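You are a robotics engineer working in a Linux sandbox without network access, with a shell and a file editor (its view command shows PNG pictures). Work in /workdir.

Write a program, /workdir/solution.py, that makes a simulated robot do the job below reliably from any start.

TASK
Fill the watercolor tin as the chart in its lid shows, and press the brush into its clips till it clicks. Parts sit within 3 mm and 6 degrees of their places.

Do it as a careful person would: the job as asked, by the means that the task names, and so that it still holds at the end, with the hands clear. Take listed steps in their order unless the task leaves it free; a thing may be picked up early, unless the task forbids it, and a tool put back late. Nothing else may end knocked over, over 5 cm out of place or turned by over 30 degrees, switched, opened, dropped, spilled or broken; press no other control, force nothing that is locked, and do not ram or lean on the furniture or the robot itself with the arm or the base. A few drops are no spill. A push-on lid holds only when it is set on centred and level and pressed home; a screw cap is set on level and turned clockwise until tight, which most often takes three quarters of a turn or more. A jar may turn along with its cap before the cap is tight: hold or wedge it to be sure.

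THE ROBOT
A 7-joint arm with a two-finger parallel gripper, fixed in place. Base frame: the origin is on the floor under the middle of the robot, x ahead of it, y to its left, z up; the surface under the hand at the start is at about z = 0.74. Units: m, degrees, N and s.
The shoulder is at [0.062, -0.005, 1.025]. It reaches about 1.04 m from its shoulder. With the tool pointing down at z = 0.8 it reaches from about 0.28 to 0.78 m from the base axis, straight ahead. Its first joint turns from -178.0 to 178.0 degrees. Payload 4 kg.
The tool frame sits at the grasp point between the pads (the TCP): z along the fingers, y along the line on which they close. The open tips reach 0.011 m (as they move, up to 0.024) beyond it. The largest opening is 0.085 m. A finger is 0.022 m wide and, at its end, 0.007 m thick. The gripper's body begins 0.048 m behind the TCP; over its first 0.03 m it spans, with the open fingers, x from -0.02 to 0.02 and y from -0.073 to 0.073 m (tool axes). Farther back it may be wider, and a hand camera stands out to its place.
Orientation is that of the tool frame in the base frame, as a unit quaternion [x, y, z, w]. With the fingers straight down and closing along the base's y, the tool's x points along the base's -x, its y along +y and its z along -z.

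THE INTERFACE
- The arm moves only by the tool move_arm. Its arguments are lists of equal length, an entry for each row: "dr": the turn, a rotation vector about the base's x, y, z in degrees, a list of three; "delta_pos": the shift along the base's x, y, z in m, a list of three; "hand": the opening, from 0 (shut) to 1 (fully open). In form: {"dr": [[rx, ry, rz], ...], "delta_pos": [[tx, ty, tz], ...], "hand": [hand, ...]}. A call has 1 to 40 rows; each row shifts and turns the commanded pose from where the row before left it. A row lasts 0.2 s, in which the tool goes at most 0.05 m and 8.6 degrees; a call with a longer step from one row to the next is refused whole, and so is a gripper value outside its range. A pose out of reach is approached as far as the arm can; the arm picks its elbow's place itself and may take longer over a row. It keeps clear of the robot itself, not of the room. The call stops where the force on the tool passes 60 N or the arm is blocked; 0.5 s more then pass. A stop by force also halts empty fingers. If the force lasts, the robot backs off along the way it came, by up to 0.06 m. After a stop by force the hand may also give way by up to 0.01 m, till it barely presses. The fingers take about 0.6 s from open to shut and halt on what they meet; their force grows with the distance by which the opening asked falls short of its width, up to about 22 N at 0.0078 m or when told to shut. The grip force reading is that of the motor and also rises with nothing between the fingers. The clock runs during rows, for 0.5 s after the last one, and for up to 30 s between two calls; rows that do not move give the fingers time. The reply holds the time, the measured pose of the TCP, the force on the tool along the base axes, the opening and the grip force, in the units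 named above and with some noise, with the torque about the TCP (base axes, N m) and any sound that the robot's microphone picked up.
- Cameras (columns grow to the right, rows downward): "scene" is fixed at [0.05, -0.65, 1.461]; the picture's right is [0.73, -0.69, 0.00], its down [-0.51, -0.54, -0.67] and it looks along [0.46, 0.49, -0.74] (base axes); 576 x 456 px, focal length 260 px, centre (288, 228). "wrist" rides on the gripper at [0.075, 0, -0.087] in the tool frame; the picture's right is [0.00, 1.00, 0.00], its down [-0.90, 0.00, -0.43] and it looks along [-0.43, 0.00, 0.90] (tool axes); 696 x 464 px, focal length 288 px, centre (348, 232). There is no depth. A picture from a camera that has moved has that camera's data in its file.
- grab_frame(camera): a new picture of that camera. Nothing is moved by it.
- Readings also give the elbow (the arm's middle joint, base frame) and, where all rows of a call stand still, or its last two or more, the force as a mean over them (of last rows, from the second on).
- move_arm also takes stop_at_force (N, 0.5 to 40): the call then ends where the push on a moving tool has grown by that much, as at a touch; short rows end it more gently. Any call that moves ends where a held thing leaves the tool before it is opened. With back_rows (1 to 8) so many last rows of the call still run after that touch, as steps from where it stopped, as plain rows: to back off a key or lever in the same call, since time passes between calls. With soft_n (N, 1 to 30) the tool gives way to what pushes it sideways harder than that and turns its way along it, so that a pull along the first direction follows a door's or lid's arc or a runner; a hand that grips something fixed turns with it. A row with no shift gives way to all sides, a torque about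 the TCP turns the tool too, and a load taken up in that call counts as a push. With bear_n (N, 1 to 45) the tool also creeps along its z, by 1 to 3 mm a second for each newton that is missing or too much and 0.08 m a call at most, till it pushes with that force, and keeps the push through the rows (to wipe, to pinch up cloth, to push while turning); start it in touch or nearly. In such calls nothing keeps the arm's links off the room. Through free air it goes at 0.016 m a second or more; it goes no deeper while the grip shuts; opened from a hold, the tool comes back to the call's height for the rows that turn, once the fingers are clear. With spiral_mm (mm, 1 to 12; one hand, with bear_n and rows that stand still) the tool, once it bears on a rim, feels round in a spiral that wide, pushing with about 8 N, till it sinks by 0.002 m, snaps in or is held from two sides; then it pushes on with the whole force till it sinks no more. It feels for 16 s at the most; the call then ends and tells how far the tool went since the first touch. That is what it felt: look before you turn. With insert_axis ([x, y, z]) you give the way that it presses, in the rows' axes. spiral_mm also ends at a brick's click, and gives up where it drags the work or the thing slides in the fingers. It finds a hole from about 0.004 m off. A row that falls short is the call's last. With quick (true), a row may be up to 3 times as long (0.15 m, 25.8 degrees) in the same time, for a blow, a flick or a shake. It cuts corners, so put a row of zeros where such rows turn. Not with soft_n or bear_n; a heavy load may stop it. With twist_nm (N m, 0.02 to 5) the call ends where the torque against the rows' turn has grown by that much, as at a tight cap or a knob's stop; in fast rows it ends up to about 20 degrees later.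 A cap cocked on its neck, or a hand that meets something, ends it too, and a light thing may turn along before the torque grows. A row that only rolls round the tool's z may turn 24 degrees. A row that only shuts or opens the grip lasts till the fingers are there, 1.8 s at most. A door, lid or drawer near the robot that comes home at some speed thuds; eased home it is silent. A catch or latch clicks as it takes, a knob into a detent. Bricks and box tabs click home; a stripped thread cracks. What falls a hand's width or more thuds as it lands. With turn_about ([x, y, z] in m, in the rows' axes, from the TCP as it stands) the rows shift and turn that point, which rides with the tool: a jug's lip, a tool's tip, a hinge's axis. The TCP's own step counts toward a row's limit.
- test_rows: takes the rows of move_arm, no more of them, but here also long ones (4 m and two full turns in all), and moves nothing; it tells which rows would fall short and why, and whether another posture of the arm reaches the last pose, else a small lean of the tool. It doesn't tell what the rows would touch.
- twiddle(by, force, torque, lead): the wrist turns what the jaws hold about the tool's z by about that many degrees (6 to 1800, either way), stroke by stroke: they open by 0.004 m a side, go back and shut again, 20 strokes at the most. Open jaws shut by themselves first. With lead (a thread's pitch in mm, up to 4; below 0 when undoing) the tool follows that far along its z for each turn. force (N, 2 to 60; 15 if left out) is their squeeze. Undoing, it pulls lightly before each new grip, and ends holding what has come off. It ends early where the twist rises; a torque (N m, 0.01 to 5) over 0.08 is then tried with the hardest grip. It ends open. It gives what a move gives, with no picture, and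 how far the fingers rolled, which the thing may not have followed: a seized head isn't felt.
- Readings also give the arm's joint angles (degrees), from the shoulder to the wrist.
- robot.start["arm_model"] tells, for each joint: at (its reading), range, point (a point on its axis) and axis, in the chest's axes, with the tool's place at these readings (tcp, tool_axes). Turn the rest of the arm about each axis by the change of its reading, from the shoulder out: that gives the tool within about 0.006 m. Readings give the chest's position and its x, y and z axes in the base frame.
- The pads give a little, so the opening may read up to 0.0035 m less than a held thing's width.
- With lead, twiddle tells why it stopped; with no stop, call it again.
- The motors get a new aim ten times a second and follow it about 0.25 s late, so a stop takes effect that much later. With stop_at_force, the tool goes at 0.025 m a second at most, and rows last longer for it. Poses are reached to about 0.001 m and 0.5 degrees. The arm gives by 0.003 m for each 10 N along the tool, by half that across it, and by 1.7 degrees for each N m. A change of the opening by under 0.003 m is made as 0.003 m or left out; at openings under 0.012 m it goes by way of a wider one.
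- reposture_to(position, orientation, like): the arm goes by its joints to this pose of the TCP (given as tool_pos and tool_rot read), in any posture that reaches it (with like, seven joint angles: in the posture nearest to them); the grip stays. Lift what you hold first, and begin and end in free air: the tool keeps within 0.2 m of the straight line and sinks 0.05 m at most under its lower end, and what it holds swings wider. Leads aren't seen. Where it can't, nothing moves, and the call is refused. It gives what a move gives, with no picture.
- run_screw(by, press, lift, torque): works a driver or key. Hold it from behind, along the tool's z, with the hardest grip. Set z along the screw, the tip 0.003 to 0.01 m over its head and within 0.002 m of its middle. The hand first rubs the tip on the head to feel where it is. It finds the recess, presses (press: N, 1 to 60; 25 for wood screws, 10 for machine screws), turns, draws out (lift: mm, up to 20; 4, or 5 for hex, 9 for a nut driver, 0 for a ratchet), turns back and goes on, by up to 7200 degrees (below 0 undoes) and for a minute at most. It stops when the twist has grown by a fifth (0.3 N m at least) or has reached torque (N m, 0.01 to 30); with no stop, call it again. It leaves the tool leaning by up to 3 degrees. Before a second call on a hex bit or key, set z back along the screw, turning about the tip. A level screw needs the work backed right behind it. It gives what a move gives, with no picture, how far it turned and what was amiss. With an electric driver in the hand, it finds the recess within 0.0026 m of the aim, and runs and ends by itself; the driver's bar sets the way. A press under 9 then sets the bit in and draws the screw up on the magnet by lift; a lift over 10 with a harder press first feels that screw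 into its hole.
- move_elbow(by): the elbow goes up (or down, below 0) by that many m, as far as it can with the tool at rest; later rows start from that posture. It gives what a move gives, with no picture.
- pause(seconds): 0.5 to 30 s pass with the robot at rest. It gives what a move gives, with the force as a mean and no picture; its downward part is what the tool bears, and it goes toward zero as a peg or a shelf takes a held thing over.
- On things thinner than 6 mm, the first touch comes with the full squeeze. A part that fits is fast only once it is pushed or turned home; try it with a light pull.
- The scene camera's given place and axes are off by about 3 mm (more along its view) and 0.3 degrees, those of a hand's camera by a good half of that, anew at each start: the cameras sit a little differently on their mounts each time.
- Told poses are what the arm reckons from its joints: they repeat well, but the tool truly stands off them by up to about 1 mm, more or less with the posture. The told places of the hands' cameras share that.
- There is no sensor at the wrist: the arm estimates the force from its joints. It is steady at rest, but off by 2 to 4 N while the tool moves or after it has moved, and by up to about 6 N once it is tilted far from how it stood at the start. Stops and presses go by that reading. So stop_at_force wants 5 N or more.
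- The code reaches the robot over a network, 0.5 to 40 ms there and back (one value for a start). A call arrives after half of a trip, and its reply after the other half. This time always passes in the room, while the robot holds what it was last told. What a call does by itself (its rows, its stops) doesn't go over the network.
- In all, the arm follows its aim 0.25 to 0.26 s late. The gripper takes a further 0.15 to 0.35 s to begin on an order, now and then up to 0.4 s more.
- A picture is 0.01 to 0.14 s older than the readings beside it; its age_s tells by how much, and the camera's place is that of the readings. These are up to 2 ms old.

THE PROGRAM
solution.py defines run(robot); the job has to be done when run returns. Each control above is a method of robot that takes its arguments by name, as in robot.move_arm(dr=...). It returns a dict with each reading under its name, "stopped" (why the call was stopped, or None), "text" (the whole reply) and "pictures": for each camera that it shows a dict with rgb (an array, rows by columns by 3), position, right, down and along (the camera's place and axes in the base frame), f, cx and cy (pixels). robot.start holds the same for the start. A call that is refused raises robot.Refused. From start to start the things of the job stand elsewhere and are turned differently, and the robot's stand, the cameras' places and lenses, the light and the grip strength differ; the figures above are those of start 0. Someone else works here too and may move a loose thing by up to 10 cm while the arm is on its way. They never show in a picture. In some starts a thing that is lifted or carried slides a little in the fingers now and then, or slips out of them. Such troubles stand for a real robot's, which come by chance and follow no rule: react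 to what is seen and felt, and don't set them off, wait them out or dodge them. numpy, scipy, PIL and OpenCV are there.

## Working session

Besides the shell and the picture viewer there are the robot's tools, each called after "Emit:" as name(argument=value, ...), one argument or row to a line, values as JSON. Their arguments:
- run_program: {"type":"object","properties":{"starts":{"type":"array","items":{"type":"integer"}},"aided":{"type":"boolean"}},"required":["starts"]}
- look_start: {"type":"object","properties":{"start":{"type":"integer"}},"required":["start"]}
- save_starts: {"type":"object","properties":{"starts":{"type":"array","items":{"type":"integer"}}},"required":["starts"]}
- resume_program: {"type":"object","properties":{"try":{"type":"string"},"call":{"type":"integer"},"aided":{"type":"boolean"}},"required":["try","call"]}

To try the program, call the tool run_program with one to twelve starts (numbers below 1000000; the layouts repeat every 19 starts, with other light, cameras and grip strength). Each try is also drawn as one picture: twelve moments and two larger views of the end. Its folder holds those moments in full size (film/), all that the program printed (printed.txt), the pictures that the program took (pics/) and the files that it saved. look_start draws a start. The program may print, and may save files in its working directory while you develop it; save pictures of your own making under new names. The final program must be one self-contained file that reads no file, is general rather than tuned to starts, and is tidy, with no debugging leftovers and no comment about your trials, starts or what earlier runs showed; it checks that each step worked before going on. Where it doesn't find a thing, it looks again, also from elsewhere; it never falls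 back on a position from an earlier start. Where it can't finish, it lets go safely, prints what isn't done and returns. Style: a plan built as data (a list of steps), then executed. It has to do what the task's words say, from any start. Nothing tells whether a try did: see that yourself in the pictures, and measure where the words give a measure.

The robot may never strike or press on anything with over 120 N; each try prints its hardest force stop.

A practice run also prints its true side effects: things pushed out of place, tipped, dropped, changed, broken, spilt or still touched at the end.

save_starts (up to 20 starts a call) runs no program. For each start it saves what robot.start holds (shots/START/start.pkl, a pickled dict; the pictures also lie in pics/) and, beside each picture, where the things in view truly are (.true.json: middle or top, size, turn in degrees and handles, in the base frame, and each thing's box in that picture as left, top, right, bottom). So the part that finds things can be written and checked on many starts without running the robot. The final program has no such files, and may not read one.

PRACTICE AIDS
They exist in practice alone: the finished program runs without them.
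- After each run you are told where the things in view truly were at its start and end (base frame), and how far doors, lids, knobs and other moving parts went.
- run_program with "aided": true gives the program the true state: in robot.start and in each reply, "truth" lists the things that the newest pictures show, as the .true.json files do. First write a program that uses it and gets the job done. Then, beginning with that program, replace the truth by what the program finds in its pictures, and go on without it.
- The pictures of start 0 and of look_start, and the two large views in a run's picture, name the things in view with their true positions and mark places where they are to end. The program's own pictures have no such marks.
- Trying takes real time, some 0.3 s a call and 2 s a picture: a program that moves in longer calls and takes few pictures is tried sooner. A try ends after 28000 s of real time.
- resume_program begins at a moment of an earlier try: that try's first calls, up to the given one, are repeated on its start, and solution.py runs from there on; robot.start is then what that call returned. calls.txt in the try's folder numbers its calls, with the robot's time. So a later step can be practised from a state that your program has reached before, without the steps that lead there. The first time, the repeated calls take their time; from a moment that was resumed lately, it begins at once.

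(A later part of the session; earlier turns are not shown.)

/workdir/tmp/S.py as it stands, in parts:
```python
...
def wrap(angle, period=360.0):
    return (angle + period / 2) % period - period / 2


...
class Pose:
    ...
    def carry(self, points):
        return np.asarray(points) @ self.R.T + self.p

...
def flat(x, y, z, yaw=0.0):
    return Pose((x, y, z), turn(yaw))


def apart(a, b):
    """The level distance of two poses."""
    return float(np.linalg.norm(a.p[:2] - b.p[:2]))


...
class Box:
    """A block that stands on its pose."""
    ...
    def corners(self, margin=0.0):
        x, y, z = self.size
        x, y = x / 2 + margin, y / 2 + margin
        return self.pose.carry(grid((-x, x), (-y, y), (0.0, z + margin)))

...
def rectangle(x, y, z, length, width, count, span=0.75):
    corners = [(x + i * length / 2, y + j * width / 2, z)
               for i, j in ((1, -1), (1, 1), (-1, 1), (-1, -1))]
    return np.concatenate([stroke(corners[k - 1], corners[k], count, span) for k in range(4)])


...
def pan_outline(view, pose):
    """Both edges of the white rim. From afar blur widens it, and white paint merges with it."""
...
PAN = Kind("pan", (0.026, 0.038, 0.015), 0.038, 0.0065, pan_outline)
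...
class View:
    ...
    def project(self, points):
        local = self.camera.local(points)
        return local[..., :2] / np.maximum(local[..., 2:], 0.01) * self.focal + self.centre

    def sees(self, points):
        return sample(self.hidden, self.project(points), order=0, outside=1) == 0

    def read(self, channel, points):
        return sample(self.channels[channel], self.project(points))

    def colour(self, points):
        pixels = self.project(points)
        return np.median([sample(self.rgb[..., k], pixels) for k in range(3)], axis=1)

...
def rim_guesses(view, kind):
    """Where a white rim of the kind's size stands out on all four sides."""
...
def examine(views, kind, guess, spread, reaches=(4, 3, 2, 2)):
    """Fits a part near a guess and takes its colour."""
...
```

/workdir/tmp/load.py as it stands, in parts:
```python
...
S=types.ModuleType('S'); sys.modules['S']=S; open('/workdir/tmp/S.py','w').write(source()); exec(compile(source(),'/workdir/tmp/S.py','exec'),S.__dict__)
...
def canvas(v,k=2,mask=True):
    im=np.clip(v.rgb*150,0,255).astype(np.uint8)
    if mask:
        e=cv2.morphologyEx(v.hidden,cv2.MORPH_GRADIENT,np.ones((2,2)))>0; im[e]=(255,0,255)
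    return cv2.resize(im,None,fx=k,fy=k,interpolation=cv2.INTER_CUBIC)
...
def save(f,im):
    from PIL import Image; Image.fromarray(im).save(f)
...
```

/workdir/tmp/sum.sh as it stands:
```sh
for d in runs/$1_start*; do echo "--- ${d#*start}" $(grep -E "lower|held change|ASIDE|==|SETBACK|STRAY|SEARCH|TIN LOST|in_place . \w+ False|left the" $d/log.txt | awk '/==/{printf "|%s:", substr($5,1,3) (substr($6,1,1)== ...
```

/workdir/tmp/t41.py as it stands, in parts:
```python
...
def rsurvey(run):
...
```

Emit:
run_program(
  starts=[42,47,48,49,50,51,52,53,54,55,56],
)

```text
start 42: the program ran to its end; ended at 570 s after 447 calls; force stops 0; side effects: none; picture: runs/023_start42/film.png
truly, at the start (base frame, m): watercolor tin middle [0.61, 0.247, 0.75], turned -88.0 degrees; red watercolor pan middle [0.521, 0.508, 0.747], turned -33.0 degrees; black watercolor pan middle [0.402, 0.357, 0.747], turned -28.0 degrees; yellow watercolor pan middle [0.693, 0.47, 0.747], turned 167.0 degrees; pink watercolor pan middle [0.439, 0.253, 0.747], turned -90.0 degrees; brown watercolor pan middle [0.585, 0.468, 0.747], turned 115.0 degrees; green watercolor pan middle [0.414, 0.173, 0.747], turned -19.0 degrees; white watercolor pan middle [0.811, 0.093, 0.747], turned -81.0 degrees; purple watercolor pan middle [0.497, -0.153, 0.747], turned -120.0 degrees; orange watercolor pan middle [0.463, 0.093, 0.747], turned -65.0 degrees; grey watercolor pan middle [0.572, -0.042, 0.747], turned 78.0 degrees; blue watercolor pan middle [0.616, -0.259, 0.747], turned 126.0 degrees; small mixing cup middle [0.561, 0.022, 0.749], turned 24.0 degrees; yellow lifting sponge middle [0.628, 0.705, 0.749], turned -100.0 degrees; watercolor brush middle [0.763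, -0.051, 0.754], turned -120.0 degrees
truly, at the end (base frame, m): watercolor tin middle [0.61, 0.247, 0.75], turned -88.0 degrees; teal watercolor pan middle [0.566, 0.328, 0.753], turned -88.0 degrees; red watercolor pan middle [0.65, 0.261, 0.753], turned 91.0 degrees; black watercolor pan middle [0.57, 0.188, 0.753], turned 92.0 degrees; yellow watercolor pan middle [0.648, 0.331, 0.753], turned -88.0 degrees; pink watercolor pan middle [0.652, 0.226, 0.753], turned -88.0 degrees; brown watercolor pan middle [0.568, 0.258, 0.753], turned 92.0 degrees; green watercolor pan middle [0.567, 0.293, 0.753], turned 92.0 degrees; white watercolor pan middle [0.647, 0.366, 0.753], turned -88.0 degrees; purple watercolor pan middle [0.652, 0.191, 0.753], turned -88.0 degrees; orange watercolor pan middle [0.649, 0.296, 0.753], turned 92.0 degrees; grey watercolor pan middle [0.569, 0.223, 0.753], turned 92.0 degrees; blue watercolor pan middle [0.565, 0.363, 0.753], turned -88.0 degrees; small mixing cup middle [0.654, 0.138, 0.754], turned 122.0 degrees; yellow lifting sponge middle [0.572, 0.135, 0.754], turned -88.0 degrees; watercolor brush middle [0.609, 0.277, 0.757], turned -88.0 degrees
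truly, parts that move: watercolor tin lid turns from 0 (shut) to 180 (open) degrees: 180 at the start, 180 to 180 on the way, 180 at the end

start 47: the program ran to its end; ended at 774 s after 531 calls; force stops 0; side effects: none; picture: runs/023_start47/film.png
truly, at the start (base frame, m): watercolor tin middle [0.597, 0.169, 0.75], turned -90.0 degrees; teal watercolor pan middle [0.721, 0.336, 0.747], turned -164.0 degrees; red watercolor pan middle [0.471, 0.142, 0.747], turned 80.0 degrees; black watercolor pan middle [0.622, 0.382, 0.747], turned -113.0 degrees; yellow watercolor pan middle [0.389, 0.451, 0.747], turned 6.0 degrees; pink watercolor pan middle [0.413, 0.377, 0.747], turned 24.0 degrees; brown watercolor pan middle [0.478, 0.47, 0.747], turned 162.0 degrees; green watercolor pan middle [0.731, -0.299, 0.747], turned 63.0 degrees; white watercolor pan middle [0.554, -0.133, 0.747], turned 78.0 degrees; purple watercolor pan middle [0.936, 0.005, 0.747], turned -169.0 degrees; orange watercolor pan middle [0.379, 0.022, 0.747], turned 96.0 degrees; grey watercolor pan middle [0.62, -0.036, 0.747], turned -117.0 degrees; blue watercolor pan middle [0.61, -0.178, 0.747], turned -179.0 degrees; small mixing cup middle [0.458, -0.232, 0.749], turned 133.0 degrees; yellow lifting sponge middle [0.677, 0.654, 0.749], turned -59.0 degrees; watercolor brush middle [0.725, -0.124, 0.754], turned -87.0 degrees
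truly, at the end (base frame, m): watercolor tin middle [0.596, 0.169, 0.75], turned -90.0 degrees; teal watercolor pan middle [0.556, 0.252, 0.753], turned -90.0 degrees; red watercolor pan middle [0.638, 0.182, 0.753], turned 90.0 degrees; black watercolor pan middle [0.555, 0.112, 0.753], turned -90.0 degrees; yellow watercolor pan middle [0.638, 0.252, 0.753], turned 90.0 degrees; pink watercolor pan middle [0.637, 0.147, 0.753], turned 90.0 degrees; brown watercolor pan middle [0.555, 0.182, 0.753], turned -90.0 degrees; green watercolor pan middle [0.556, 0.216, 0.753], turned 90.0 degrees; white watercolor pan middle [0.638, 0.286, 0.753], turned -90.0 degrees; purple watercolor pan middle [0.637, 0.112, 0.753], turned -90.0 degrees; orange watercolor pan middle [0.638, 0.217, 0.753], turned -90.0 degrees; grey watercolor pan middle [0.556, 0.147, 0.753], turned -90.0 degrees; blue watercolor pan middle [0.556, 0.286, 0.753], turned -90.0 degrees; small mixing cup middle [0.637, 0.058, 0.754], turned -109.0 degrees; yellow lifting sponge middle [0.555, 0.057, 0.754], turned -90.0 degrees; watercolor brush middle [0.597, 0.199, 0.757], turned -90.0 degrees

start 48: the program ran to its end; ended at 787 s after 527 calls; force stops 0; side effects: none; picture: runs/023_start48/film.png
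truly, at the start (base frame, m): watercolor tin middle [0.588, -0.054, 0.75], turned -87.0 degrees; teal watercolor pan middle [0.464, 0.152, 0.747], turned -78.0 degrees; red watercolor pan middle [0.512, 0.372, 0.747], turned 172.0 degrees; black watercolor pan middle [0.671, 0.266, 0.747], turned 174.0 degrees; yellow watercolor pan middle [0.703, 0.173, 0.747], turned -7.0 degrees; pink watercolor pan middle [0.451, 0.251, 0.747], turned 55.0 degrees; brown watercolor pan middle [0.559, 0.269, 0.747], turned -156.0 degrees; green watercolor pan middle [0.836, -0.259, 0.747], turned -39.0 degrees; white watercolor pan middle [0.468, -0.11, 0.747], turned -14.0 degrees; purple watercolor pan middle [0.632, -0.355, 0.747], turned 119.0 degrees; orange watercolor pan middle [0.436, -0.175, 0.747], turned 137.0 degrees; grey watercolor pan middle [0.393, -0.305, 0.747], turned -162.0 degrees; blue watercolor pan middle [0.44, -0.55, 0.747], turned -65.0 degrees; small mixing cup middle [0.489, -0.434, 0.749], turned -58.0 degrees; yellow lifting sponge middle [0.558, 0.2, 0.749], turned -113.0 degrees; watercolor brush middle [0.71, -0.365, 0.754], turned -98.0 degrees
truly, at the end (base frame, m): watercolor tin middle [0.588, -0.054, 0.75], turned -87.0 degrees; teal watercolor pan middle [0.542, 0.026, 0.753], turned -86.0 degrees; red watercolor pan middle [0.628, -0.039, 0.753], turned 93.0 degrees; black watercolor pan middle [0.55, -0.113, 0.753], turned -87.0 degrees; yellow watercolor pan middle [0.624, 0.032, 0.753], turned 93.0 degrees; pink watercolor pan middle [0.631, -0.073, 0.753], turned -87.0 degrees; brown watercolor pan middle [0.546, -0.043, 0.753], turned 93.0 degrees; green watercolor pan middle [0.544, -0.009, 0.753], turned -87.0 degrees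; white watercolor pan middle [0.622, 0.066, 0.753], turned 93.0 degrees; purple watercolor pan middle [0.632, -0.108, 0.753], turned 93.0 degrees; orange watercolor pan middle [0.626, -0.004, 0.753], turned 93.0 degrees; grey watercolor pan middle [0.548, -0.078, 0.753], turned 93.0 degrees; blue watercolor pan middle [0.54, 0.061, 0.753], turned 93.0 degrees; small mixing cup middle [0.636, -0.162, 0.754], turned -100.0 degrees; yellow lifting sponge middle [0.554, -0.167, 0.754], turned 94.0 degrees; watercolor brush middle [0.586, -0.024, 0.757], turned -87.0 degrees

start 49: the program ran to its end; ended at 541 s after 422 calls; force stops 0; side effects: none; picture: runs/023_start49/film.png
truly, at the start (base frame, m): watercolor tin middle [0.464, 0.049, 0.75], turned -9.0 degrees; teal watercolor pan middle [0.432, 0.4, 0.747], turned 29.0 degrees; red watercolor pan middle [0.662, -0.023, 0.747], turned 32.0 degrees; black watercolor pan middle [0.525, 0.523, 0.747], turned -97.0 degrees; yellow watercolor pan middle [0.53, 0.36, 0.747], turned -57.0 degrees; pink watercolor pan middle [0.69, 0.543, 0.747], turned 49.0 degrees; brown watercolor pan middle [0.66, 0.413, 0.747], turned 58.0 degrees; green watercolor pan middle [0.515, -0.132, 0.747], turned 93.0 degrees; white watercolor pan middle [0.726, 0.139, 0.747], turned -144.0 degrees; purple watercolor pan middle [0.609, -0.159, 0.747], turned -17.0 degrees; orange watercolor pan middle [0.655, -0.341, 0.747], turned 58.0 degrees; grey watercolor pan middle [0.555, -0.219, 0.747], turned -10.0 degrees; blue watercolor pan middle [0.48, -0.496, 0.747], turned 76.0 degrees; small mixing cup middle [0.769, -0.386, 0.749], turned -73.0 degrees; yellow lifting sponge middle [0.395, 0.334,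 0.749], turned 131.0 degrees; watercolor brush middle [0.688, -0.208, 0.754], turned -102.0 degrees
truly, at the end (base frame, m): watercolor tin middle [0.464, 0.049, 0.75], turned -9.0 degrees; teal watercolor pan middle [0.376, 0.022, 0.753], turned -9.0 degrees; red watercolor pan middle [0.458, 0.092, 0.753], turned -9.0 degrees; black watercolor pan middle [0.514, 0.0, 0.753], turned 171.0 degrees; yellow watercolor pan middle [0.389, 0.103, 0.753], turned 171.0 degrees; pink watercolor pan middle [0.493, 0.086, 0.753], turned -9.0 degrees; brown watercolor pan middle [0.445, 0.011, 0.753], turned -9.0 degrees; green watercolor pan middle [0.41, 0.016, 0.753], turned 171.0 degrees; white watercolor pan middle [0.355, 0.109, 0.753], turned 171.0 degrees; purple watercolor pan middle [0.528, 0.081, 0.753], turned -9.0 degrees; orange watercolor pan middle [0.424, 0.097, 0.753], turned -9.0 degrees; grey watercolor pan middle [0.479, 0.005, 0.753], turned -9.0 degrees; blue watercolor pan middle [0.342, 0.027, 0.753], turned 171.0 degrees; small mixing cup middle [0.58, 0.072, 0.754], turned -52.0 degrees; yellow lifting sponge middle [0.567, -0.009, 0.754], turned -9.0 degrees; watercolor brush middle [0.435, 0.054, 0.757], turned -9.0 degrees

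start 50: the program ran to its end; ended at 963 s after 652 calls; force stops 0; side effects: none; picture: runs/023_start50/film.png
truly, at the start (base frame, m): watercolor tin middle [0.454, -0.069, 0.75], turned 150.0 degrees; teal watercolor pan middle [0.71, 0.286, 0.747], turned -148.0 degrees; red watercolor pan middle [0.491, 0.268, 0.747], turned -112.0 degrees; black watercolor pan middle [0.763, 0.071, 0.747], turned 31.0 degrees; yellow watercolor pan middle [0.587, 0.172, 0.747], turned -86.0 degrees; pink watercolor pan middle [0.416, 0.234, 0.747], turned -111.0 degrees; brown watercolor pan middle [0.496, 0.34, 0.747], turned -70.0 degrees; green watercolor pan middle [0.622, -0.349, 0.747], turned -178.0 degrees; white watercolor pan middle [0.622, -0.482, 0.747], turned 5.0 degrees; purple watercolor pan middle [0.742, -0.099, 0.747], turned 130.0 degrees; orange watercolor pan middle [0.801, -0.239, 0.747], turned 77.0 degrees; grey watercolor pan middle [0.574, -0.24, 0.747], turned -7.0 degrees; blue watercolor pan middle [0.456, -0.489, 0.747], turned -176.0 degrees; small mixing cup middle [0.732, -0.496, 0.749], turned 161.0 degrees; yellow lifting sponge middle [0.668, 0.228, 0.749], turned -174.0 degrees; watercolor brush middle [0.699, -0.294, 0.754], turned -79.0 degrees
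truly, at the end (base frame, m): watercolor tin middle [0.454, -0.069, 0.75], turned 150.0 degrees; teal watercolor pan middle [0.547, -0.075, 0.753], turned 150.0 degrees; red watercolor pan middle [0.446, -0.111, 0.753], turned 150.0 degrees; black watercolor pan middle [0.426, -0.005, 0.753], turned -29.0 degrees; yellow watercolor pan middle [0.506, -0.146, 0.753], turned 151.0 degrees; pink watercolor pan middle [0.415, -0.093, 0.753], turned 150.0 degrees; brown watercolor pan middle [0.486, -0.04, 0.753], turned 150.0 degrees; green watercolor pan middle [0.516, -0.058, 0.753], turned 150.0 degrees; white watercolor pan middle [0.536, -0.163, 0.753], turned -30.0 degrees; purple watercolor pan middle [0.385, -0.076, 0.753], turned 150.0 degrees; orange watercolor pan middle [0.476, -0.128, 0.753], turned 150.0 degrees; grey watercolor pan middle [0.456, -0.023, 0.753], turned -30.0 degrees; blue watercolor pan middle [0.577, -0.092, 0.753], turned 150.0 degrees; small mixing cup middle [0.338, -0.05, 0.754], turned 166.0 degrees; yellow lifting sponge middle [0.378, 0.022, 0.754], turned 150.0 degrees; watercolor brush middle [0.48, -0.084, 0.757], turned 150.0 degrees

start 51: the program ran to its end; ended at 532 s after 405 calls; force stops 0; side effects: none; picture: runs/023_start51/film.png
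truly, at the start (base frame, m): watercolor tin middle [0.613, 0.101, 0.75], turned -83.0 degrees; teal watercolor pan middle [0.393, 0.201, 0.747], turned 178.0 degrees; red watercolor pan middle [0.445, 0.433, 0.747], turned 76.0 degrees; black watercolor pan middle [0.649, 0.387, 0.747], turned -52.0 degrees; yellow watercolor pan middle [0.412, 0.372, 0.747], turned 105.0 degrees; pink watercolor pan middle [0.574, 0.423, 0.747], turned 101.0 degrees; brown watercolor pan middle [0.689, 0.328, 0.747], turned 5.0 degrees; green watercolor pan middle [0.394, -0.156, 0.747], turned 58.0 degrees; white watercolor pan middle [0.646, -0.331, 0.747], turned 5.0 degrees; purple watercolor pan middle [0.44, 0.002, 0.747], turned 54.0 degrees; orange watercolor pan middle [0.529, -0.337, 0.747], turned -178.0 degrees; grey watercolor pan middle [0.681, -0.112, 0.747], turned -73.0 degrees; blue watercolor pan middle [0.813, -0.076, 0.747], turned 78.0 degrees; small mixing cup middle [0.732, -0.389, 0.749], turned -167.0 degrees; yellow lifting sponge middle [0.644, 0.462, 0.749], turned -41.0 degrees; watercolor brush middle [0.607, -0.19, 0.754], turned -107.0 degrees
truly, at the end (base frame, m): watercolor tin middle [0.613, 0.1, 0.75], turned -83.0 degrees; teal watercolor pan middle [0.561, 0.178, 0.753], turned -83.0 degrees; red watercolor pan middle [0.652, 0.119, 0.753], turned 97.0 degrees; black watercolor pan middle [0.579, 0.038, 0.753], turned 97.0 degrees; yellow watercolor pan middle [0.643, 0.188, 0.753], turned 97.0 degrees; pink watercolor pan middle [0.656, 0.084, 0.753], turned 98.0 degrees; brown watercolor pan middle [0.571, 0.109, 0.753], turned 97.0 degrees; green watercolor pan middle [0.566, 0.143, 0.753], turned 97.0 degrees; white watercolor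 pan middle [0.638, 0.223, 0.753], turned 97.0 degrees; purple watercolor pan middle [0.661, 0.049, 0.753], turned -83.0 degrees; orange watercolor pan middle [0.648, 0.154, 0.753], turned -83.0 degrees; grey watercolor pan middle [0.574, 0.074, 0.753], turned 97.0 degrees; blue watercolor pan middle [0.557, 0.212, 0.753], turned 97.0 degrees; small mixing cup middle [0.667, -0.004, 0.754], turned 139.0 degrees; yellow lifting sponge middle [0.586, -0.014, 0.754], turned -83.0 degrees; watercolor brush middle [0.609, 0.13, 0.758], turned -83.0 degrees

start 52: the program ran to its end; ended at 563 s after 443 calls; force stops 0; side effects: none; picture: runs/023_start52/film.png
truly, at the start (base frame, m): watercolor tin middle [0.585, 0.2, 0.75], turned -90.0 degrees; teal watercolor pan middle [0.694, 0.462, 0.747], turned 176.0 degrees; red watercolor pan middle [0.571, 0.598, 0.747], turned 49.0 degrees; black watercolor pan middle [0.531, 0.477, 0.747], turned 30.0 degrees; yellow watercolor pan middle [0.713, 0.557, 0.747], turned 145.0 degrees; pink watercolor pan middle [0.479, 0.345, 0.747], turned 4.0 degrees; brown watercolor pan middle [0.419, 0.331, 0.747], turned 146.0 degrees; green watercolor pan middle [0.469, 0.097, 0.747], turned 30.0 degrees; white watercolor pan middle [0.566, -0.225, 0.747], turned -27.0 degrees; purple watercolor pan middle [0.49, -0.006, 0.747], turned -112.0 degrees; orange watercolor pan middle [0.747, -0.016, 0.747], turned 99.0 degrees; grey watercolor pan middle [0.597, -0.146, 0.747], turned 12.0 degrees; blue watercolor pan middle [0.438, -0.096, 0.747], turned 143.0 degrees; small mixing cup middle [0.512, -0.097, 0.749], turned 14.0 degrees; yellow lifting sponge middle [0.659, 0.638, 0.749], turned -98.0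 degrees; watercolor brush middle [0.724, -0.15, 0.754], turned -96.0 degrees
truly, at the end (base frame, m): watercolor tin middle [0.585, 0.2, 0.75], turned -90.0 degrees; teal watercolor pan middle [0.544, 0.283, 0.753], turned -89.0 degrees; red watercolor pan middle [0.626, 0.213, 0.753], turned 90.0 degrees; black watercolor pan middle [0.544, 0.143, 0.753], turned 90.0 degrees; yellow watercolor pan middle [0.626, 0.283, 0.753], turned -90.0 degrees; pink watercolor pan middle [0.626, 0.178, 0.753], turned 90.0 degrees; brown watercolor pan middle [0.544, 0.213, 0.753], turned -90.0 degrees; green watercolor pan middle [0.544, 0.248, 0.753], turned 90.0 degrees; white watercolor pan middle [0.626, 0.318, 0.753], turned 90.0 degrees; purple watercolor pan middle [0.626, 0.143, 0.753], turned -90.0 degrees; orange watercolor pan middle [0.626, 0.248, 0.753], turned -90.0 degrees; grey watercolor pan middle [0.544, 0.178, 0.753], turned 90.0 degrees; blue watercolor pan middle [0.544, 0.317, 0.753], turned -90.0 degrees; small mixing cup middle [0.626, 0.089, 0.754], turned 119.0 degrees; yellow lifting sponge middle [0.544, 0.088, 0.754], turned -90.0 degrees; watercolor brush middle [0.585, 0.23, 0.757], turned -90.0 degrees

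start 53: the program ran to its end; ended at 469 s after 373 calls; force stops 0; side effects: none; picture: runs/023_start53/film.png
truly, at the start (base frame, m): watercolor tin middle [0.553, 0.069, 0.75], turned 174.0 degrees; teal watercolor pan middle [0.601, 0.349, 0.747], turned -104.0 degrees; red watercolor pan middle [0.628, 0.43, 0.747], turned 35.0 degrees; black watercolor pan middle [0.646, 0.28, 0.747], turned -109.0 degrees; yellow watercolor pan middle [0.668, 0.344, 0.747], turned 78.0 degrees; pink watercolor pan middle [0.547, 0.365, 0.747], turned -169.0 degrees; brown watercolor pan middle [0.375, 0.2, 0.747], turned -3.0 degrees; green watercolor pan middle [0.679, 0.196, 0.747], turned 152.0 degrees; white watercolor pan middle [0.871, -0.129, 0.747], turned 28.0 degrees; purple watercolor pan middle [0.589, -0.277, 0.747], turned 83.0 degrees; orange watercolor pan middle [0.484, -0.196, 0.747], turned 40.0 degrees; grey watercolor pan middle [0.539, -0.42, 0.747], turned 119.0 degrees; blue watercolor pan middle [0.615, -0.205, 0.747], turned -13.0 degrees; small mixing cup middle [0.783, -0.014, 0.749], turned 178.0 degrees; yellow lifting sponge middle [0.727, 0.287, 0.749], turned 139.0 degrees; watercolor brush middle [0.72, -0.265, 0.754], turned -89.0 degrees
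truly, at the end (base frame, m): watercolor tin middle [0.553, 0.069, 0.75], turned 174.0 degrees; teal watercolor pan middle [0.64, 0.1, 0.753], turned 173.0 degrees; red watercolor pan middle [0.562, 0.026, 0.753], turned -6.0 degrees; black watercolor pan middle [0.501, 0.116, 0.753], turned 174.0 degrees; yellow watercolor pan middle [0.631, 0.019, 0.753], turned -6.0 degrees; pink watercolor pan middle [0.527, 0.03, 0.753], turned 174.0 degrees; brown watercolor pan middle [0.571, 0.108, 0.753], turned -7.0 degrees; green watercolor pan middle [0.606, 0.104, 0.753], turned 174.0 degrees; white watercolor pan middle [0.666, 0.015, 0.753], turned -6.0 degrees; purple watercolor pan middle [0.492, 0.034, 0.753], turned 173.0 degrees; orange watercolor pan middle [0.596, 0.023, 0.753], turned -6.0 degrees; grey watercolor pan middle [0.536, 0.112, 0.753], turned 173.0 degrees; blue watercolor pan middle [0.675, 0.096, 0.753], turned -7.0 degrees; small mixing cup middle [0.439, 0.04, 0.754], turned 173.0 degrees; yellow lifting sponge middle [0.448, 0.122, 0.754], turned -7.0 degrees; watercolor brush middle [0.583, 0.065, 0.757], turned 173.0 degrees

start 54: the program ran to its end; ended at 551 s after 428 calls; force stops 0; side effects: none; picture: runs/023_start54/film.png
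truly, at the start (base frame, m): watercolor tin middle [0.563, 0.079, 0.75], turned 111.0 degrees; teal watercolor pan middle [0.356, 0.268, 0.747], turned 174.0 degrees; red watercolor pan middle [0.463, 0.402, 0.747], turned -78.0 degrees; black watercolor pan middle [0.611, 0.358, 0.747], turned 110.0 degrees; yellow watercolor pan middle [0.638, 0.301, 0.747], turned -86.0 degrees; pink watercolor pan middle [0.659, 0.567, 0.747], turned -59.0 degrees; brown watercolor pan middle [0.529, 0.42, 0.747], turned 167.0 degrees; green watercolor pan middle [0.619, -0.237, 0.747], turned -76.0 degrees; white watercolor pan middle [0.722, -0.066, 0.747], turned 82.0 degrees; purple watercolor pan middle [0.501, -0.223, 0.747], turned 67.0 degrees; orange watercolor pan middle [0.636, -0.396, 0.747], turned 24.0 degrees; grey watercolor pan middle [0.537, -0.321, 0.747], turned 69.0 degrees; blue watercolor pan middle [0.627, -0.136, 0.747], turned 115.0 degrees; small mixing cup middle [0.838, -0.075, 0.749], turned -11.0 degrees; yellow lifting sponge middle [0.745, 0.092, 0.749], turned -14.0 degrees; watercolor brush middle [0.699, -0.224, 0.754], turned -88.0 degrees
truly, at the end (base frame, m): watercolor tin middle [0.563, 0.079, 0.75], turned 111.0 degrees; teal watercolor pan middle [0.631, 0.016, 0.753], turned 111.0 degrees; red watercolor pan middle [0.529, 0.052, 0.753], turned 111.0 degrees; black watercolor pan middle [0.58, 0.146, 0.753], turned -69.0 degrees; yellow watercolor pan middle [0.554, -0.013, 0.753], turned 111.0 degrees; pink watercolor pan middle [0.517, 0.084, 0.753], turned 111.0 degrees; brown watercolor pan middle [0.606, 0.081, 0.753], turned 111.0 degrees; green watercolor pan middle [0.618, 0.049, 0.753], turned -69.0 degrees; white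 watercolor pan middle [0.566, -0.046, 0.753], turned 111.0 degrees; purple watercolor pan middle [0.504, 0.117, 0.753], turned 111.0 degrees; orange watercolor pan middle [0.542, 0.019, 0.753], turned -69.0 degrees; grey watercolor pan middle [0.593, 0.114, 0.753], turned 111.0 degrees; blue watercolor pan middle [0.643, -0.017, 0.753], turned 111.0 degrees; small mixing cup middle [0.485, 0.168, 0.754], turned 99.0 degrees; yellow lifting sponge middle [0.561, 0.197, 0.754], turned 111.0 degrees; watercolor brush middle [0.573, 0.051, 0.757], turned 111.0 degrees

start 55: the program ran to its end; ended at 509 s after 392 calls; force stops 0; side effects: none; picture: runs/023_start55/film.png
truly, at the start (base frame, m): watercolor tin middle [0.595, 0.067, 0.75], turned -90.0 degrees; teal watercolor pan middle [0.481, 0.091, 0.747], turned 74.0 degrees; red watercolor pan middle [0.444, 0.235, 0.747], turned 156.0 degrees; black watercolor pan middle [0.619, 0.405, 0.747], turned -174.0 degrees; yellow watercolor pan middle [0.444, -0.03, 0.747], turned -134.0 degrees; pink watercolor pan middle [0.574, 0.321, 0.747], turned 42.0 degrees; brown watercolor pan middle [0.652, 0.254, 0.747], turned -67.0 degrees; green watercolor pan middle [0.555, -0.323, 0.747], turned 25.0 degrees; white watercolor pan middle [0.811, -0.165, 0.747], turned -74.0 degrees; purple watercolor pan middle [0.715, -0.13, 0.747], turned -86.0 degrees; orange watercolor pan middle [0.462, -0.253, 0.747], turned 38.0 degrees; grey watercolor pan middle [0.378, -0.041, 0.747], turned -95.0 degrees; blue watercolor pan middle [0.491, -0.188, 0.747], turned -111.0 degrees; small mixing cup middle [0.761, -0.329, 0.749], turned -6.0 degrees; yellow lifting sponge middle [0.406, 0.327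, 0.749], turned -6.0 degrees; watercolor brush middle [0.67, -0.258, 0.754], turned -113.0 degrees
truly, at the end (base frame, m): watercolor tin middle [0.595, 0.067, 0.75], turned -90.0 degrees; teal watercolor pan middle [0.554, 0.149, 0.753], turned 90.0 degrees; red watercolor pan middle [0.636, 0.08, 0.753], turned -90.0 degrees; black watercolor pan middle [0.554, 0.009, 0.753], turned -90.0 degrees; yellow watercolor pan middle [0.637, 0.149, 0.753], turned -90.0 degrees; pink watercolor pan middle [0.636, 0.045, 0.753], turned 90.0 degrees; brown watercolor pan middle [0.554, 0.079, 0.753], turned -90.0 degrees; green watercolor pan middle [0.555, 0.114, 0.753], turned 90.0 degrees; white watercolor pan middle [0.636, 0.185, 0.753], turned 90.0 degrees; purple watercolor pan middle [0.636, 0.01, 0.753], turned 90.0 degrees; orange watercolor pan middle [0.636, 0.115, 0.753], turned 90.0 degrees; grey watercolor pan middle [0.554, 0.044, 0.753], turned 90.0 degrees; blue watercolor pan middle [0.554, 0.184, 0.753], turned 90.0 degrees; small mixing cup middle [0.636, -0.044, 0.754], turned -79.0 degrees; yellow lifting sponge middle [0.554, -0.045, 0.754], turned -90.0 degrees; watercolor brush middle [0.595, 0.097, 0.757], turned -90.0 degrees

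start 56: the program ran to its end; ended at 1174 s after 893 calls; force stops 0; side effects: none; picture: runs/023_start56/film.png
truly, at the start (base frame, m): watercolor tin middle [0.561, 0.089, 0.75], turned -110.0 degrees; teal watercolor pan middle [0.353, 0.305, 0.747], turned 119.0 degrees; red watercolor pan middle [0.686, 0.341, 0.747], turned 30.0 degrees; black watercolor pan middle [0.537, 0.447, 0.747], turned -163.0 degrees; yellow watercolor pan middle [0.597, 0.364, 0.747], turned 53.0 degrees; pink watercolor pan middle [0.543, 0.311, 0.747], turned 83.0 degrees; brown watercolor pan middle [0.485, 0.29, 0.747], turned 36.0 degrees; green watercolor pan middle [0.536, -0.116, 0.747], turned -91.0 degrees; white watercolor pan middle [0.581, -0.182, 0.747], turned -20.0 degrees; purple watercolor pan middle [0.842, -0.187, 0.747], turned -107.0 degrees; orange watercolor pan middle [0.411, -0.118, 0.747], turned 174.0 degrees; grey watercolor pan middle [0.585, -0.496, 0.747], turned -122.0 degrees; blue watercolor pan middle [0.784, -0.185, 0.747], turned 16.0 degrees; small mixing cup middle [0.582, -0.281, 0.749], turned 161.0 degrees; yellow lifting sponge middle [0.554, 0.529, 0.749], turned -35.0 degrees; watercolor brush middle [0.688, -0.215, 0.754], turned -62.0 degrees
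truly, at the end (base frame, m): watercolor tin middle [0.561, 0.089, 0.75], turned -110.0 degrees; teal watercolor pan middle [0.55, 0.181, 0.753], turned 70.0 degrees; red watercolor pan middle [0.604, 0.088, 0.753], turned 71.0 degrees; black watercolor pan middle [0.503, 0.049, 0.753], turned -110.0 degrees; yellow watercolor pan middle [0.628, 0.154, 0.753], turned 71.0 degrees; pink watercolor pan middle [0.592, 0.055, 0.753], turned 70.0 degrees; brown watercolor pan middle [0.526, 0.116, 0.753], turned 70.0 degrees; green watercolor pan middle [0.539, 0.148, 0.753], turned 70.0 degrees; white watercolor pan middle [0.639, 0.187, 0.753], turned 70.0 degrees; purple watercolor pan middle [0.58, 0.022, 0.753], turned -110.0 degrees; orange watercolor pan middle [0.616, 0.121, 0.753], turned -110.0 degrees; grey watercolor pan middle [0.514, 0.082, 0.753], turned 71.0 degrees; blue watercolor pan middle [0.561, 0.214, 0.753], turned 71.0 degrees; small mixing cup middle [0.562, -0.029, 0.754], turned -97.0 degrees; yellow lifting sponge middle [0.485, -0.002, 0.754], turned 70.0 degrees; watercolor brush middle [0.68, 0.007, 0.748], turned -102.0 degrees
Not done: the brush; it is not to be found.
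```

```bash
cd /workdir && bash tmp/sum.sh 023; grep -A28 "== watercolor brush" runs/023_start56/log.txt | cut -c1-230 | head -36
```

```text
--- 42 |whi: A 2.9 3.0 0.5|yel: A 1.4 0.8|ora: 0.1|red: 0.6|pin: 0.8|pur: 0.5|blu: 1.4|tea: A 2.6 1.0|gre: 1.4|bro: 0.9|gre: 1.3|bla: 0.6|yelS: A -1.3 6.6 4.4 0.8|sma: 0.2|wat: 0.5
--- 47 |whi: ? STRAY-BAD [is not to be]|whi: ? STRAY-BAD [is not to be]|whi: ? STRAY-BAD 1.1|yel: 0.8|ora: 0.9|red: 0.6|pin: 0.7|pur: A 1.6 0.6|blu: 1.4|tea: A 2.0 0.9|gre: A 1.1 1.3|bro: 1.3|gre: 1.1|bla: 0.6|yelS: A 1.1 1.7|sma: 0.4|wat: 0.3
--- 48 |whi: ? STRAY-BAD [is not to be]|whi: ? STRAY-BAD [is not to be]|whi: ? STRAY-BAD [is not between the]|whi: ? STRAY-BAD 1.6|yel: A 1.5 1.0|ora: 0.8|red: 0.9|pin: 1.4|pur: 1.4|blu: 1.7|tea: 1.5|gre: A 0.9 0.8|bro: 0.9|gre: 1.1|bla: 0.4|yelS: 0.4|sma: 1.1|wat: 0.9
--- 49 |whi: A 1.9 0.1|yel: 4.3 -0.5|ora: -0.5|red: -0.3|pin: A 1.6 -0.4|pur: -0.3|blu: -0.3|tea: 0.1|gre: 3.2 0.3|bro: 0.7|gre: 3.5 0.1|bla: 0.1|yelS: -0.5|sma: A 2.0 0.7|wat: 0.3
--- 50 |whi: ? STRAY-BAD [is not to be]|whi: ? STRAY-BAD [is not to be]|whi: ? STRAY-BAD [is not to be]|whi: ? STRAY-BAD [is not to be]|whi: ? STRAY-BAD [is not to be]|yel: 1.4|ora: A 1.3 0.6|red: [is not between the]|red: ? 0.5|pin: 1.1|pur: 0.0|blu: -0.0|tea: A 0.7 0.2|gre: 0.6|bro: 0.6|gre: 0.4|bla: A 1.7 0.3|yelS: 0.1|sma: A 1.0 0.3 NOTIN|whi: 2.8|wat: 0.7
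--- 51 |whi: 0.4|yel: 0.8|ora: 0.6|red: 0.6|pin: 2.8|pur: 0.3|blu: A 0.8 1.3|tea: 0.5|gre: 1.0|bro: A 1.6 0.4|gre: 0.8|bla: 0.9|yelS: A 1.7 1.5|sma: 0.6|wat: 0.8
--- 52 |whi: 0.6|yel: A 1.8 1.1|ora: 1.1|red: A 0.8 0.5|pin: 0.8|pur: 0.6|blu: 0.8|tea: A 1.0 1.2|gre: 0.8|bro: 0.6|gre: 4.5 0.5|bla: 0.8|yelS: A 0.6 0.4|sma: 0.4|wat: 1.7
--- 53 |whi: A 2.0 2.3|yel: 0.6|ora: 0.4|red: -0.0|pin: 0.5|pur: -0.1|blu: 0.6|tea: 0.6|gre: 0.9|bro: -0.2|gre: 1.1|bla: 0.1|yelS: -0.6|sma: -0.5|wat: 0.3
--- 54 |whi: [is not between the]|whi: ? 1.4|yel: 1.1|ora: 0.9|red: 1.0|pin: A 2.0 1.1|pur: 0.8|blu: 1.2|tea: 1.1|gre: 1.5|bro: 1.1|gre: 1.2|bla: 0.8|yelS: -0.3|sma: A 0.4 0.4|wat: SLIP SLIP [arm was stopped: stopped]|wat: ? 0.1
--- 55 |whi: A 3.4 3.9 -0.9|yel: 0.4|ora: 0.6|red: 0.8|pin: 1.4|pur: 0.9|blu: 1.4|tea: 1.8|gre: 1.1|bro: 1.3|gre: 1.3|bla: 0.5|yelS: -0.9|sma: 0.6|wat: 0.4
--- 56 |whi: [is not between the]|whi: ? 0.8|yel: 0.9|ora: SLIP SLIP [arm was stopped: stopped]|ora: ? STRAY-BAD SLIP [is not between the]|ora: ? STRAY-BAD A SLIP SLIP [arm was stopped: stopped]|ora: ? STRAY-BAD A 0.6 0.5|red: A 0.7 0.4|pin: 0.9|pur: A 1.2 0.6|blu: 0.5|tea: 0.8|gre: 0.9|bro: 0.6|gre: 3.5 0.4|bla: 0.8|yelS: A -1.1 7.2 5.1 3.0|sma: 1.2|wat: SLIP SLIP [arm was stopped: stopped]|wat: ? STRAY-BAD [is not to be]|wat: ? STRAY-BAD [is not to be]|wat: ? STRAY-BAD [is not to be]|wat: ? STRAY-BAD [is not to be]|wat: ? STRAY-BAD [is not to be]|wat: ? STRAY-BAD [is not to be]|wat: ? STRAY-BAD [is not to be]|wat: ? STRAY-BAD [is not to be]|wat: ? STRAY-BAD [is not to be]
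[491 t662 p106] == watercolor brush
[491 t662 p106]   grasp [0, 0, 0, 0, 0, 0.006] r 0.661 room 78.8 cpu 0.0
[493 t666 p107]   seen [ 688.  -215.4  754. ] -61.7 q 0.97 truth None mis False
[493 t666 p107]   grasp [0, 0, 0, 0, 0, 0.006] r 0.66 room 77.5 cpu 0.0
[499 t673 p107]   lower -1.3 drift [-0.   0.2] F -1.5
[503 t679 p107]     STOP row 12: the held thing left the tool None [0.9, -1.6, 0.5] [0.6187, 0.0454, 0.7989]
[503 t679 p107]   SETBACK the arm was stopped: stopped in row 12: the held thing left the tool; the commanded pose is now the measured one
[507 t683 p107] == watercolor brush
[507 t683 p107]   SEARCH [0.61895037 0.04504573 0.77317199]
[519 t695 p113]   survey_tin [560.6  89.1 740. ] [-109.7    0.     0. ] 6
[519 t695 p113]   STRAY BAD None truth None cpu 5
[536 t723 p121]     joints [47.1, 29.5, -0.2, 109.4, 29.0, -0.9, -28.2] [0.205, 0.1481, 1.391]
[538 t725 p122]     joints [22.3, 29.7, -0.8, 109.1, 27.6, -1.0, -26.7] [0.255, 0.0739, 1.3903]
[540 t728 p123]     joints [-2.1, 30.0, -1.4, 108.5, 25.9, -0.6, -25.0] [0.2701, -0.0128, 1.389]
[542 t730 p124]     joints [-25.0, 30.1, -0.3, 108.4, 24.1, -0.7, -23.4] [0.249, -0.0941, 1.3892]
[544 t733 p125]     joints [-49.6, 30.3, -1.3, 108.0, 22.9, -0.4, -22.2] [0.193, -0.165, 1.388]
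[545 t733 p126]   SETBACK it is not to be found
[546 t734 p126]     joints [-49.4, 30.3, -1.0, 108.0, 22.9, -0.4, -22.2] [0.194, -0.1641, 1.3881]
[547 t735 p126]     joints [-49.4, 30.3, -1.0, 108.0, 22.9, -0.4, -22.2] [0.194, -0.1641, 1.3881]
[547 t735 p126] == watercolor brush
[547 t735 p126]   SEARCH [0.61895037 0.04504573 0.77317199]
[559 t747 p132]   survey_tin [560.8  89.3 740. ] [-109.7    0.     0. ] 6
[559 t747 p132]   STRAY BAD None truth None cpu 6
[576 t774 p140]     joints [40.1, 24.8, 6.9, 118.5, 35.6, -6.3, -35.7] [0.1991, 0.1101, 1.4061]
[578 t776 p141]     joints [21.4, 25.0, 6.2, 118.2, 36.1, -6.1, -36.0] [0.2282, 0.0599, 1.406]
[580 t778 p142]     joints [4.4, 25.2, 7.3, 118.2, 35.6, -6.7, -36.1] [0.2399, 0.008, 1.405]
[582 t780 p143]     joints [-13.1, 25.4, 8.0, 117.7, 41.7, -6.3, -42.2] [0.2351, -0.0459, 1.405]
[584 t783 p144]     joints [-30.8, 25.4, 8.0, 117.4, 41.7, -6.1, -42.5] [0.213, -0.0979, 1.4039]
[585 t783 p145]   SETBACK it is not to be found
[586 t784 p145]     joints [-30.6, 25.4, 8.2, 117.5, 41.6, -6.1, -42.5] [0.2133, -0.0969, 1.4039]
[587 t785 p145]     joints [-30.6, 25.4, 8.2, 117.5, 41.6, -6.1, -42.5] [0.2133, -0.0969, 1.4039]
[587 t785 p145] == watercolor brush
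[587 t785 p145]   SEARCH [0.61895037 0.04504573 0.77317199]
[599 t796 p151]   survey_tin [560.9  89.3 740. ] [-109.8    0.     0. ] 6
[599 t796 p151]   STRAY BAD None truth None cpu 6
[616 t823 p159]     joints [51.5, 27.8, 14.0, 113.7, 64.9, -7.6, -66.7] [0.187, 0.1511, 1.396]
```

View /workdir/runs/023_start56/film.png

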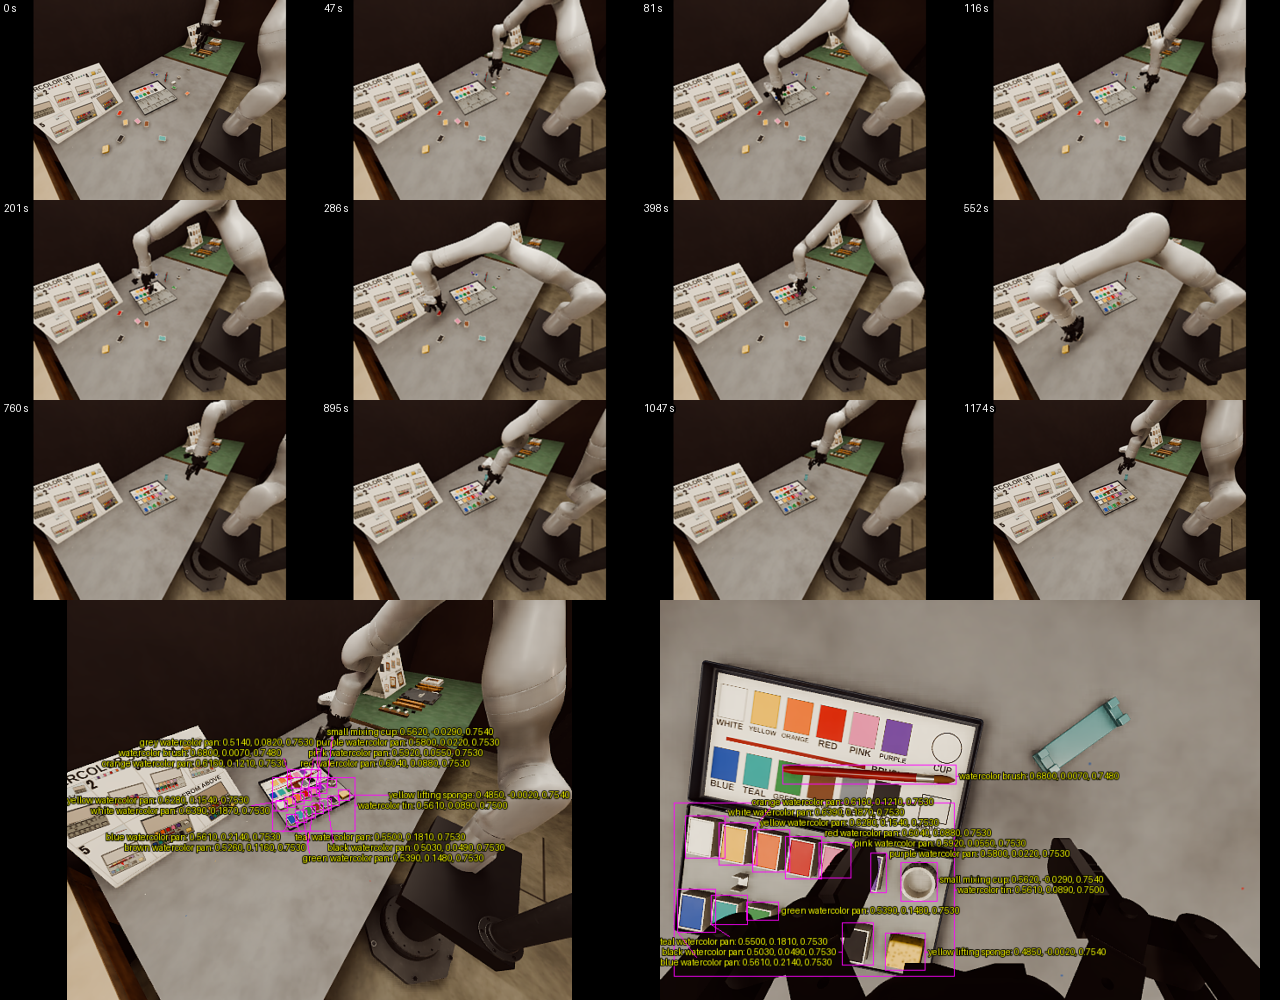

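```bash
cd /workdir/tmp && grep -h "survey tin" ../runs/023_*/log.txt | sed 's/.*\] \[\(.*\)\] loose/\1 loose/'; cat > t44.py <<'E'
from t41 import *
W={47:([0.554, -0.133],78),48:([0.468, -0.11],-14),50:([0.622, -0.482],5),54:([0.722, -0.066],82),56:([0.581, -0.182],-20)}
tiles=[]
for st,(xy,yaw) in W.items():
    V,T=rsurvey(f'023_start{st}'); P=S.flat(*xy,.74,yaw); row=[]
    for i,v in enumerate(V):
        if v.sees(S.Box(P,S.PAN.size).corners(0.003)).all():
            g=[x for x in S.rim_guesses(v,S.PAN) if S.apart(x,P)<0.015]
            s=S.examine([v],S.PAN,P,(3,3,.7,.5,.5,8)); E=[S.examine([v],S.PAN,x,(3,3,.7,.5,.5,8)) for x in g]
            mid,paint=[P.carry(S.rectangle(0,0,.015,.0246+e,.0366+e,10)[:,0]) for e in (0,-.006)]
            print(st,i,'d',round(np.linalg.norm(v.camera.p-P.p),2),'guess',[(round(S.apart(x,P)*1000,1),round(S.wrap(x.yaw-P.yaw,180))) for x in g],'q',round(s.quality,2),[(round(e.quality,2),round(float(e.mottle),2)) for e in E],'rim-paint',round(np.median(v.read('white',mid)-v.read('white',paint)),3),'col',v.colour(paint).round(2),'edges',len(S.pan_outline(v,P)['white']))
            c=v.project(P.carry((0,0,.015))).astype(int); im=np.pad(canvas(v,1,False),((30,30),(30,30),(0,0)))[c[1]:c[1]+60,c[0]:c[0]+60]; row.append(cv2.resize(im,None,fx=3,fy=3,interpolation=cv2.INTER_NEAREST))
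    tiles.append(np.hstack((row+[np.zeros((180,180,3),np.uint8)]*5)[:5]))
save('o.png',np.vstack(tiles))
E
python3 t44.py
```

```text
132. 118. 105. loose 16 missing []
130. 114.  96. loose 14 missing ['white watercolor pan']
130. 116.  96. loose 14 missing ['white watercolor pan']
119. 107.  93. loose 15 missing []
144. 127. 107. loose 14 missing ['white watercolor pan']
154. 143. 128. loose 15 missing []
130. 112.  94. loose 17 missing []
130. 120. 113. loose 15 missing []
145. 129. 112. loose 15 missing []
133. 117. 102. loose 15 missing []
142. 131. 117. loose 15 missing []
47 1 d 0.42 guess [(0.2, -3)] q 0.5 [(0.5, 0.01)] rim-paint -0.038 col [1.75 1.96 2.22] edges 80
47 2 d 0.34 guess [(1.1, 4)] q 0.51 [(0.5, 0.0)] rim-paint -0.137 col [1.81 2.03 2.29] edges 80
47 3 d 0.43 guess [(3.1, -3)] q 0.5 [(0.5, 0.01)] rim-paint -0.044 col [1.71 1.91 2.16] edges 80
47 5 d 0.34 guess [(1.8, 4)] q 0.5 [(0.5, 0.01)] rim-paint -0.192 col [1.57 1.74 1.93] edges 80
48 1 d 0.41 guess [(1.5, -1)] q 0.5 [(0.5, 0.01)] rim-paint -0.129 col [1.66 1.83 2.07] edges 80
48 2 d 0.34 guess [(0.3, -1)] q 0.5 [(0.5, 0.01)] rim-paint -0.091 col [1.71 1.87 2.1 ] edges 80
48 3 d 0.42 guess [(1.1, -1)] q 0.5 [(0.5, 0.0)] rim-paint -0.114 col [1.63 1.8  2.05] edges 80
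48 5 d 0.36 guess [(1.0, -1)] q 0.5 [(0.5, 0.0)] rim-paint -0.121 col [1.58 1.74 1.96] edges 80
50 4 d 0.37 guess [(2.1, 2)] q 0.5 [(0.5, 0.0)] rim-paint -0.109 col [1.59 1.74 1.96] edges 80
50 5 d 0.47 guess [(2.1, 2)] q 0.5 [(0.5, 0.0)] rim-paint -0.11 col [1.55 1.71 1.92] edges 80
50 11 d 0.4 guess [(1.8, 2)] q 0.5 [(0.5, 0.0)] rim-paint -0.101 col [1.62 1.78 1.99] edges 80
50 12 d 0.36 guess [(3.5, 2)] q 0.5 [(0.5, 0.0)] rim-paint -0.18 col [1.63 1.8  2.01] edges 80
54 5 d 0.36 guess [(0.2, 0)] q 1.0 [(1.0, 0.0)] rim-paint -0.067 col [1.45 1.58 1.75] edges 40
54 6 d 0.41 guess [(1.1, 0)] q 1.0 [(1.0, 0.0)] rim-paint -0.086 col [1.47 1.61 1.78] edges 40
54 10 d 0.34 guess [(1.4, 0)] q 1.0 [(0.97, 0.01)] rim-paint -0.081 col [1.63 1.76 1.92] edges 40
56 1 d 0.46 guess [(3.2, -2)] q 0.95 [(1.0, 0.01)] rim-paint -0.051 col [1.48 1.55 1.64] edges 40
56 3 d 0.43 guess [(2.8, 5)] q 1.0 [(1.0, 0.0)] rim-paint -0.159 col [1.57 1.64 1.72] edges 40
56 4 d 0.41 guess [(2.7, -2)] q 1.0 [(1.0, 0.0)] rim-paint -0.076 col [1.41 1.47 1.55] edges 40
56 5 d 0.33 guess [(2.0, -2)] q 1.0 [(1.0, 0.0)] rim-paint -0.119 col [1.47 1.53 1.61] edges 40
56 6 d 0.46 guess [(3.7, 5)] q 1.0 [(1.0, 0.0)] rim-paint -0.11 col [1.62 1.7  1.79] edges 40
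```

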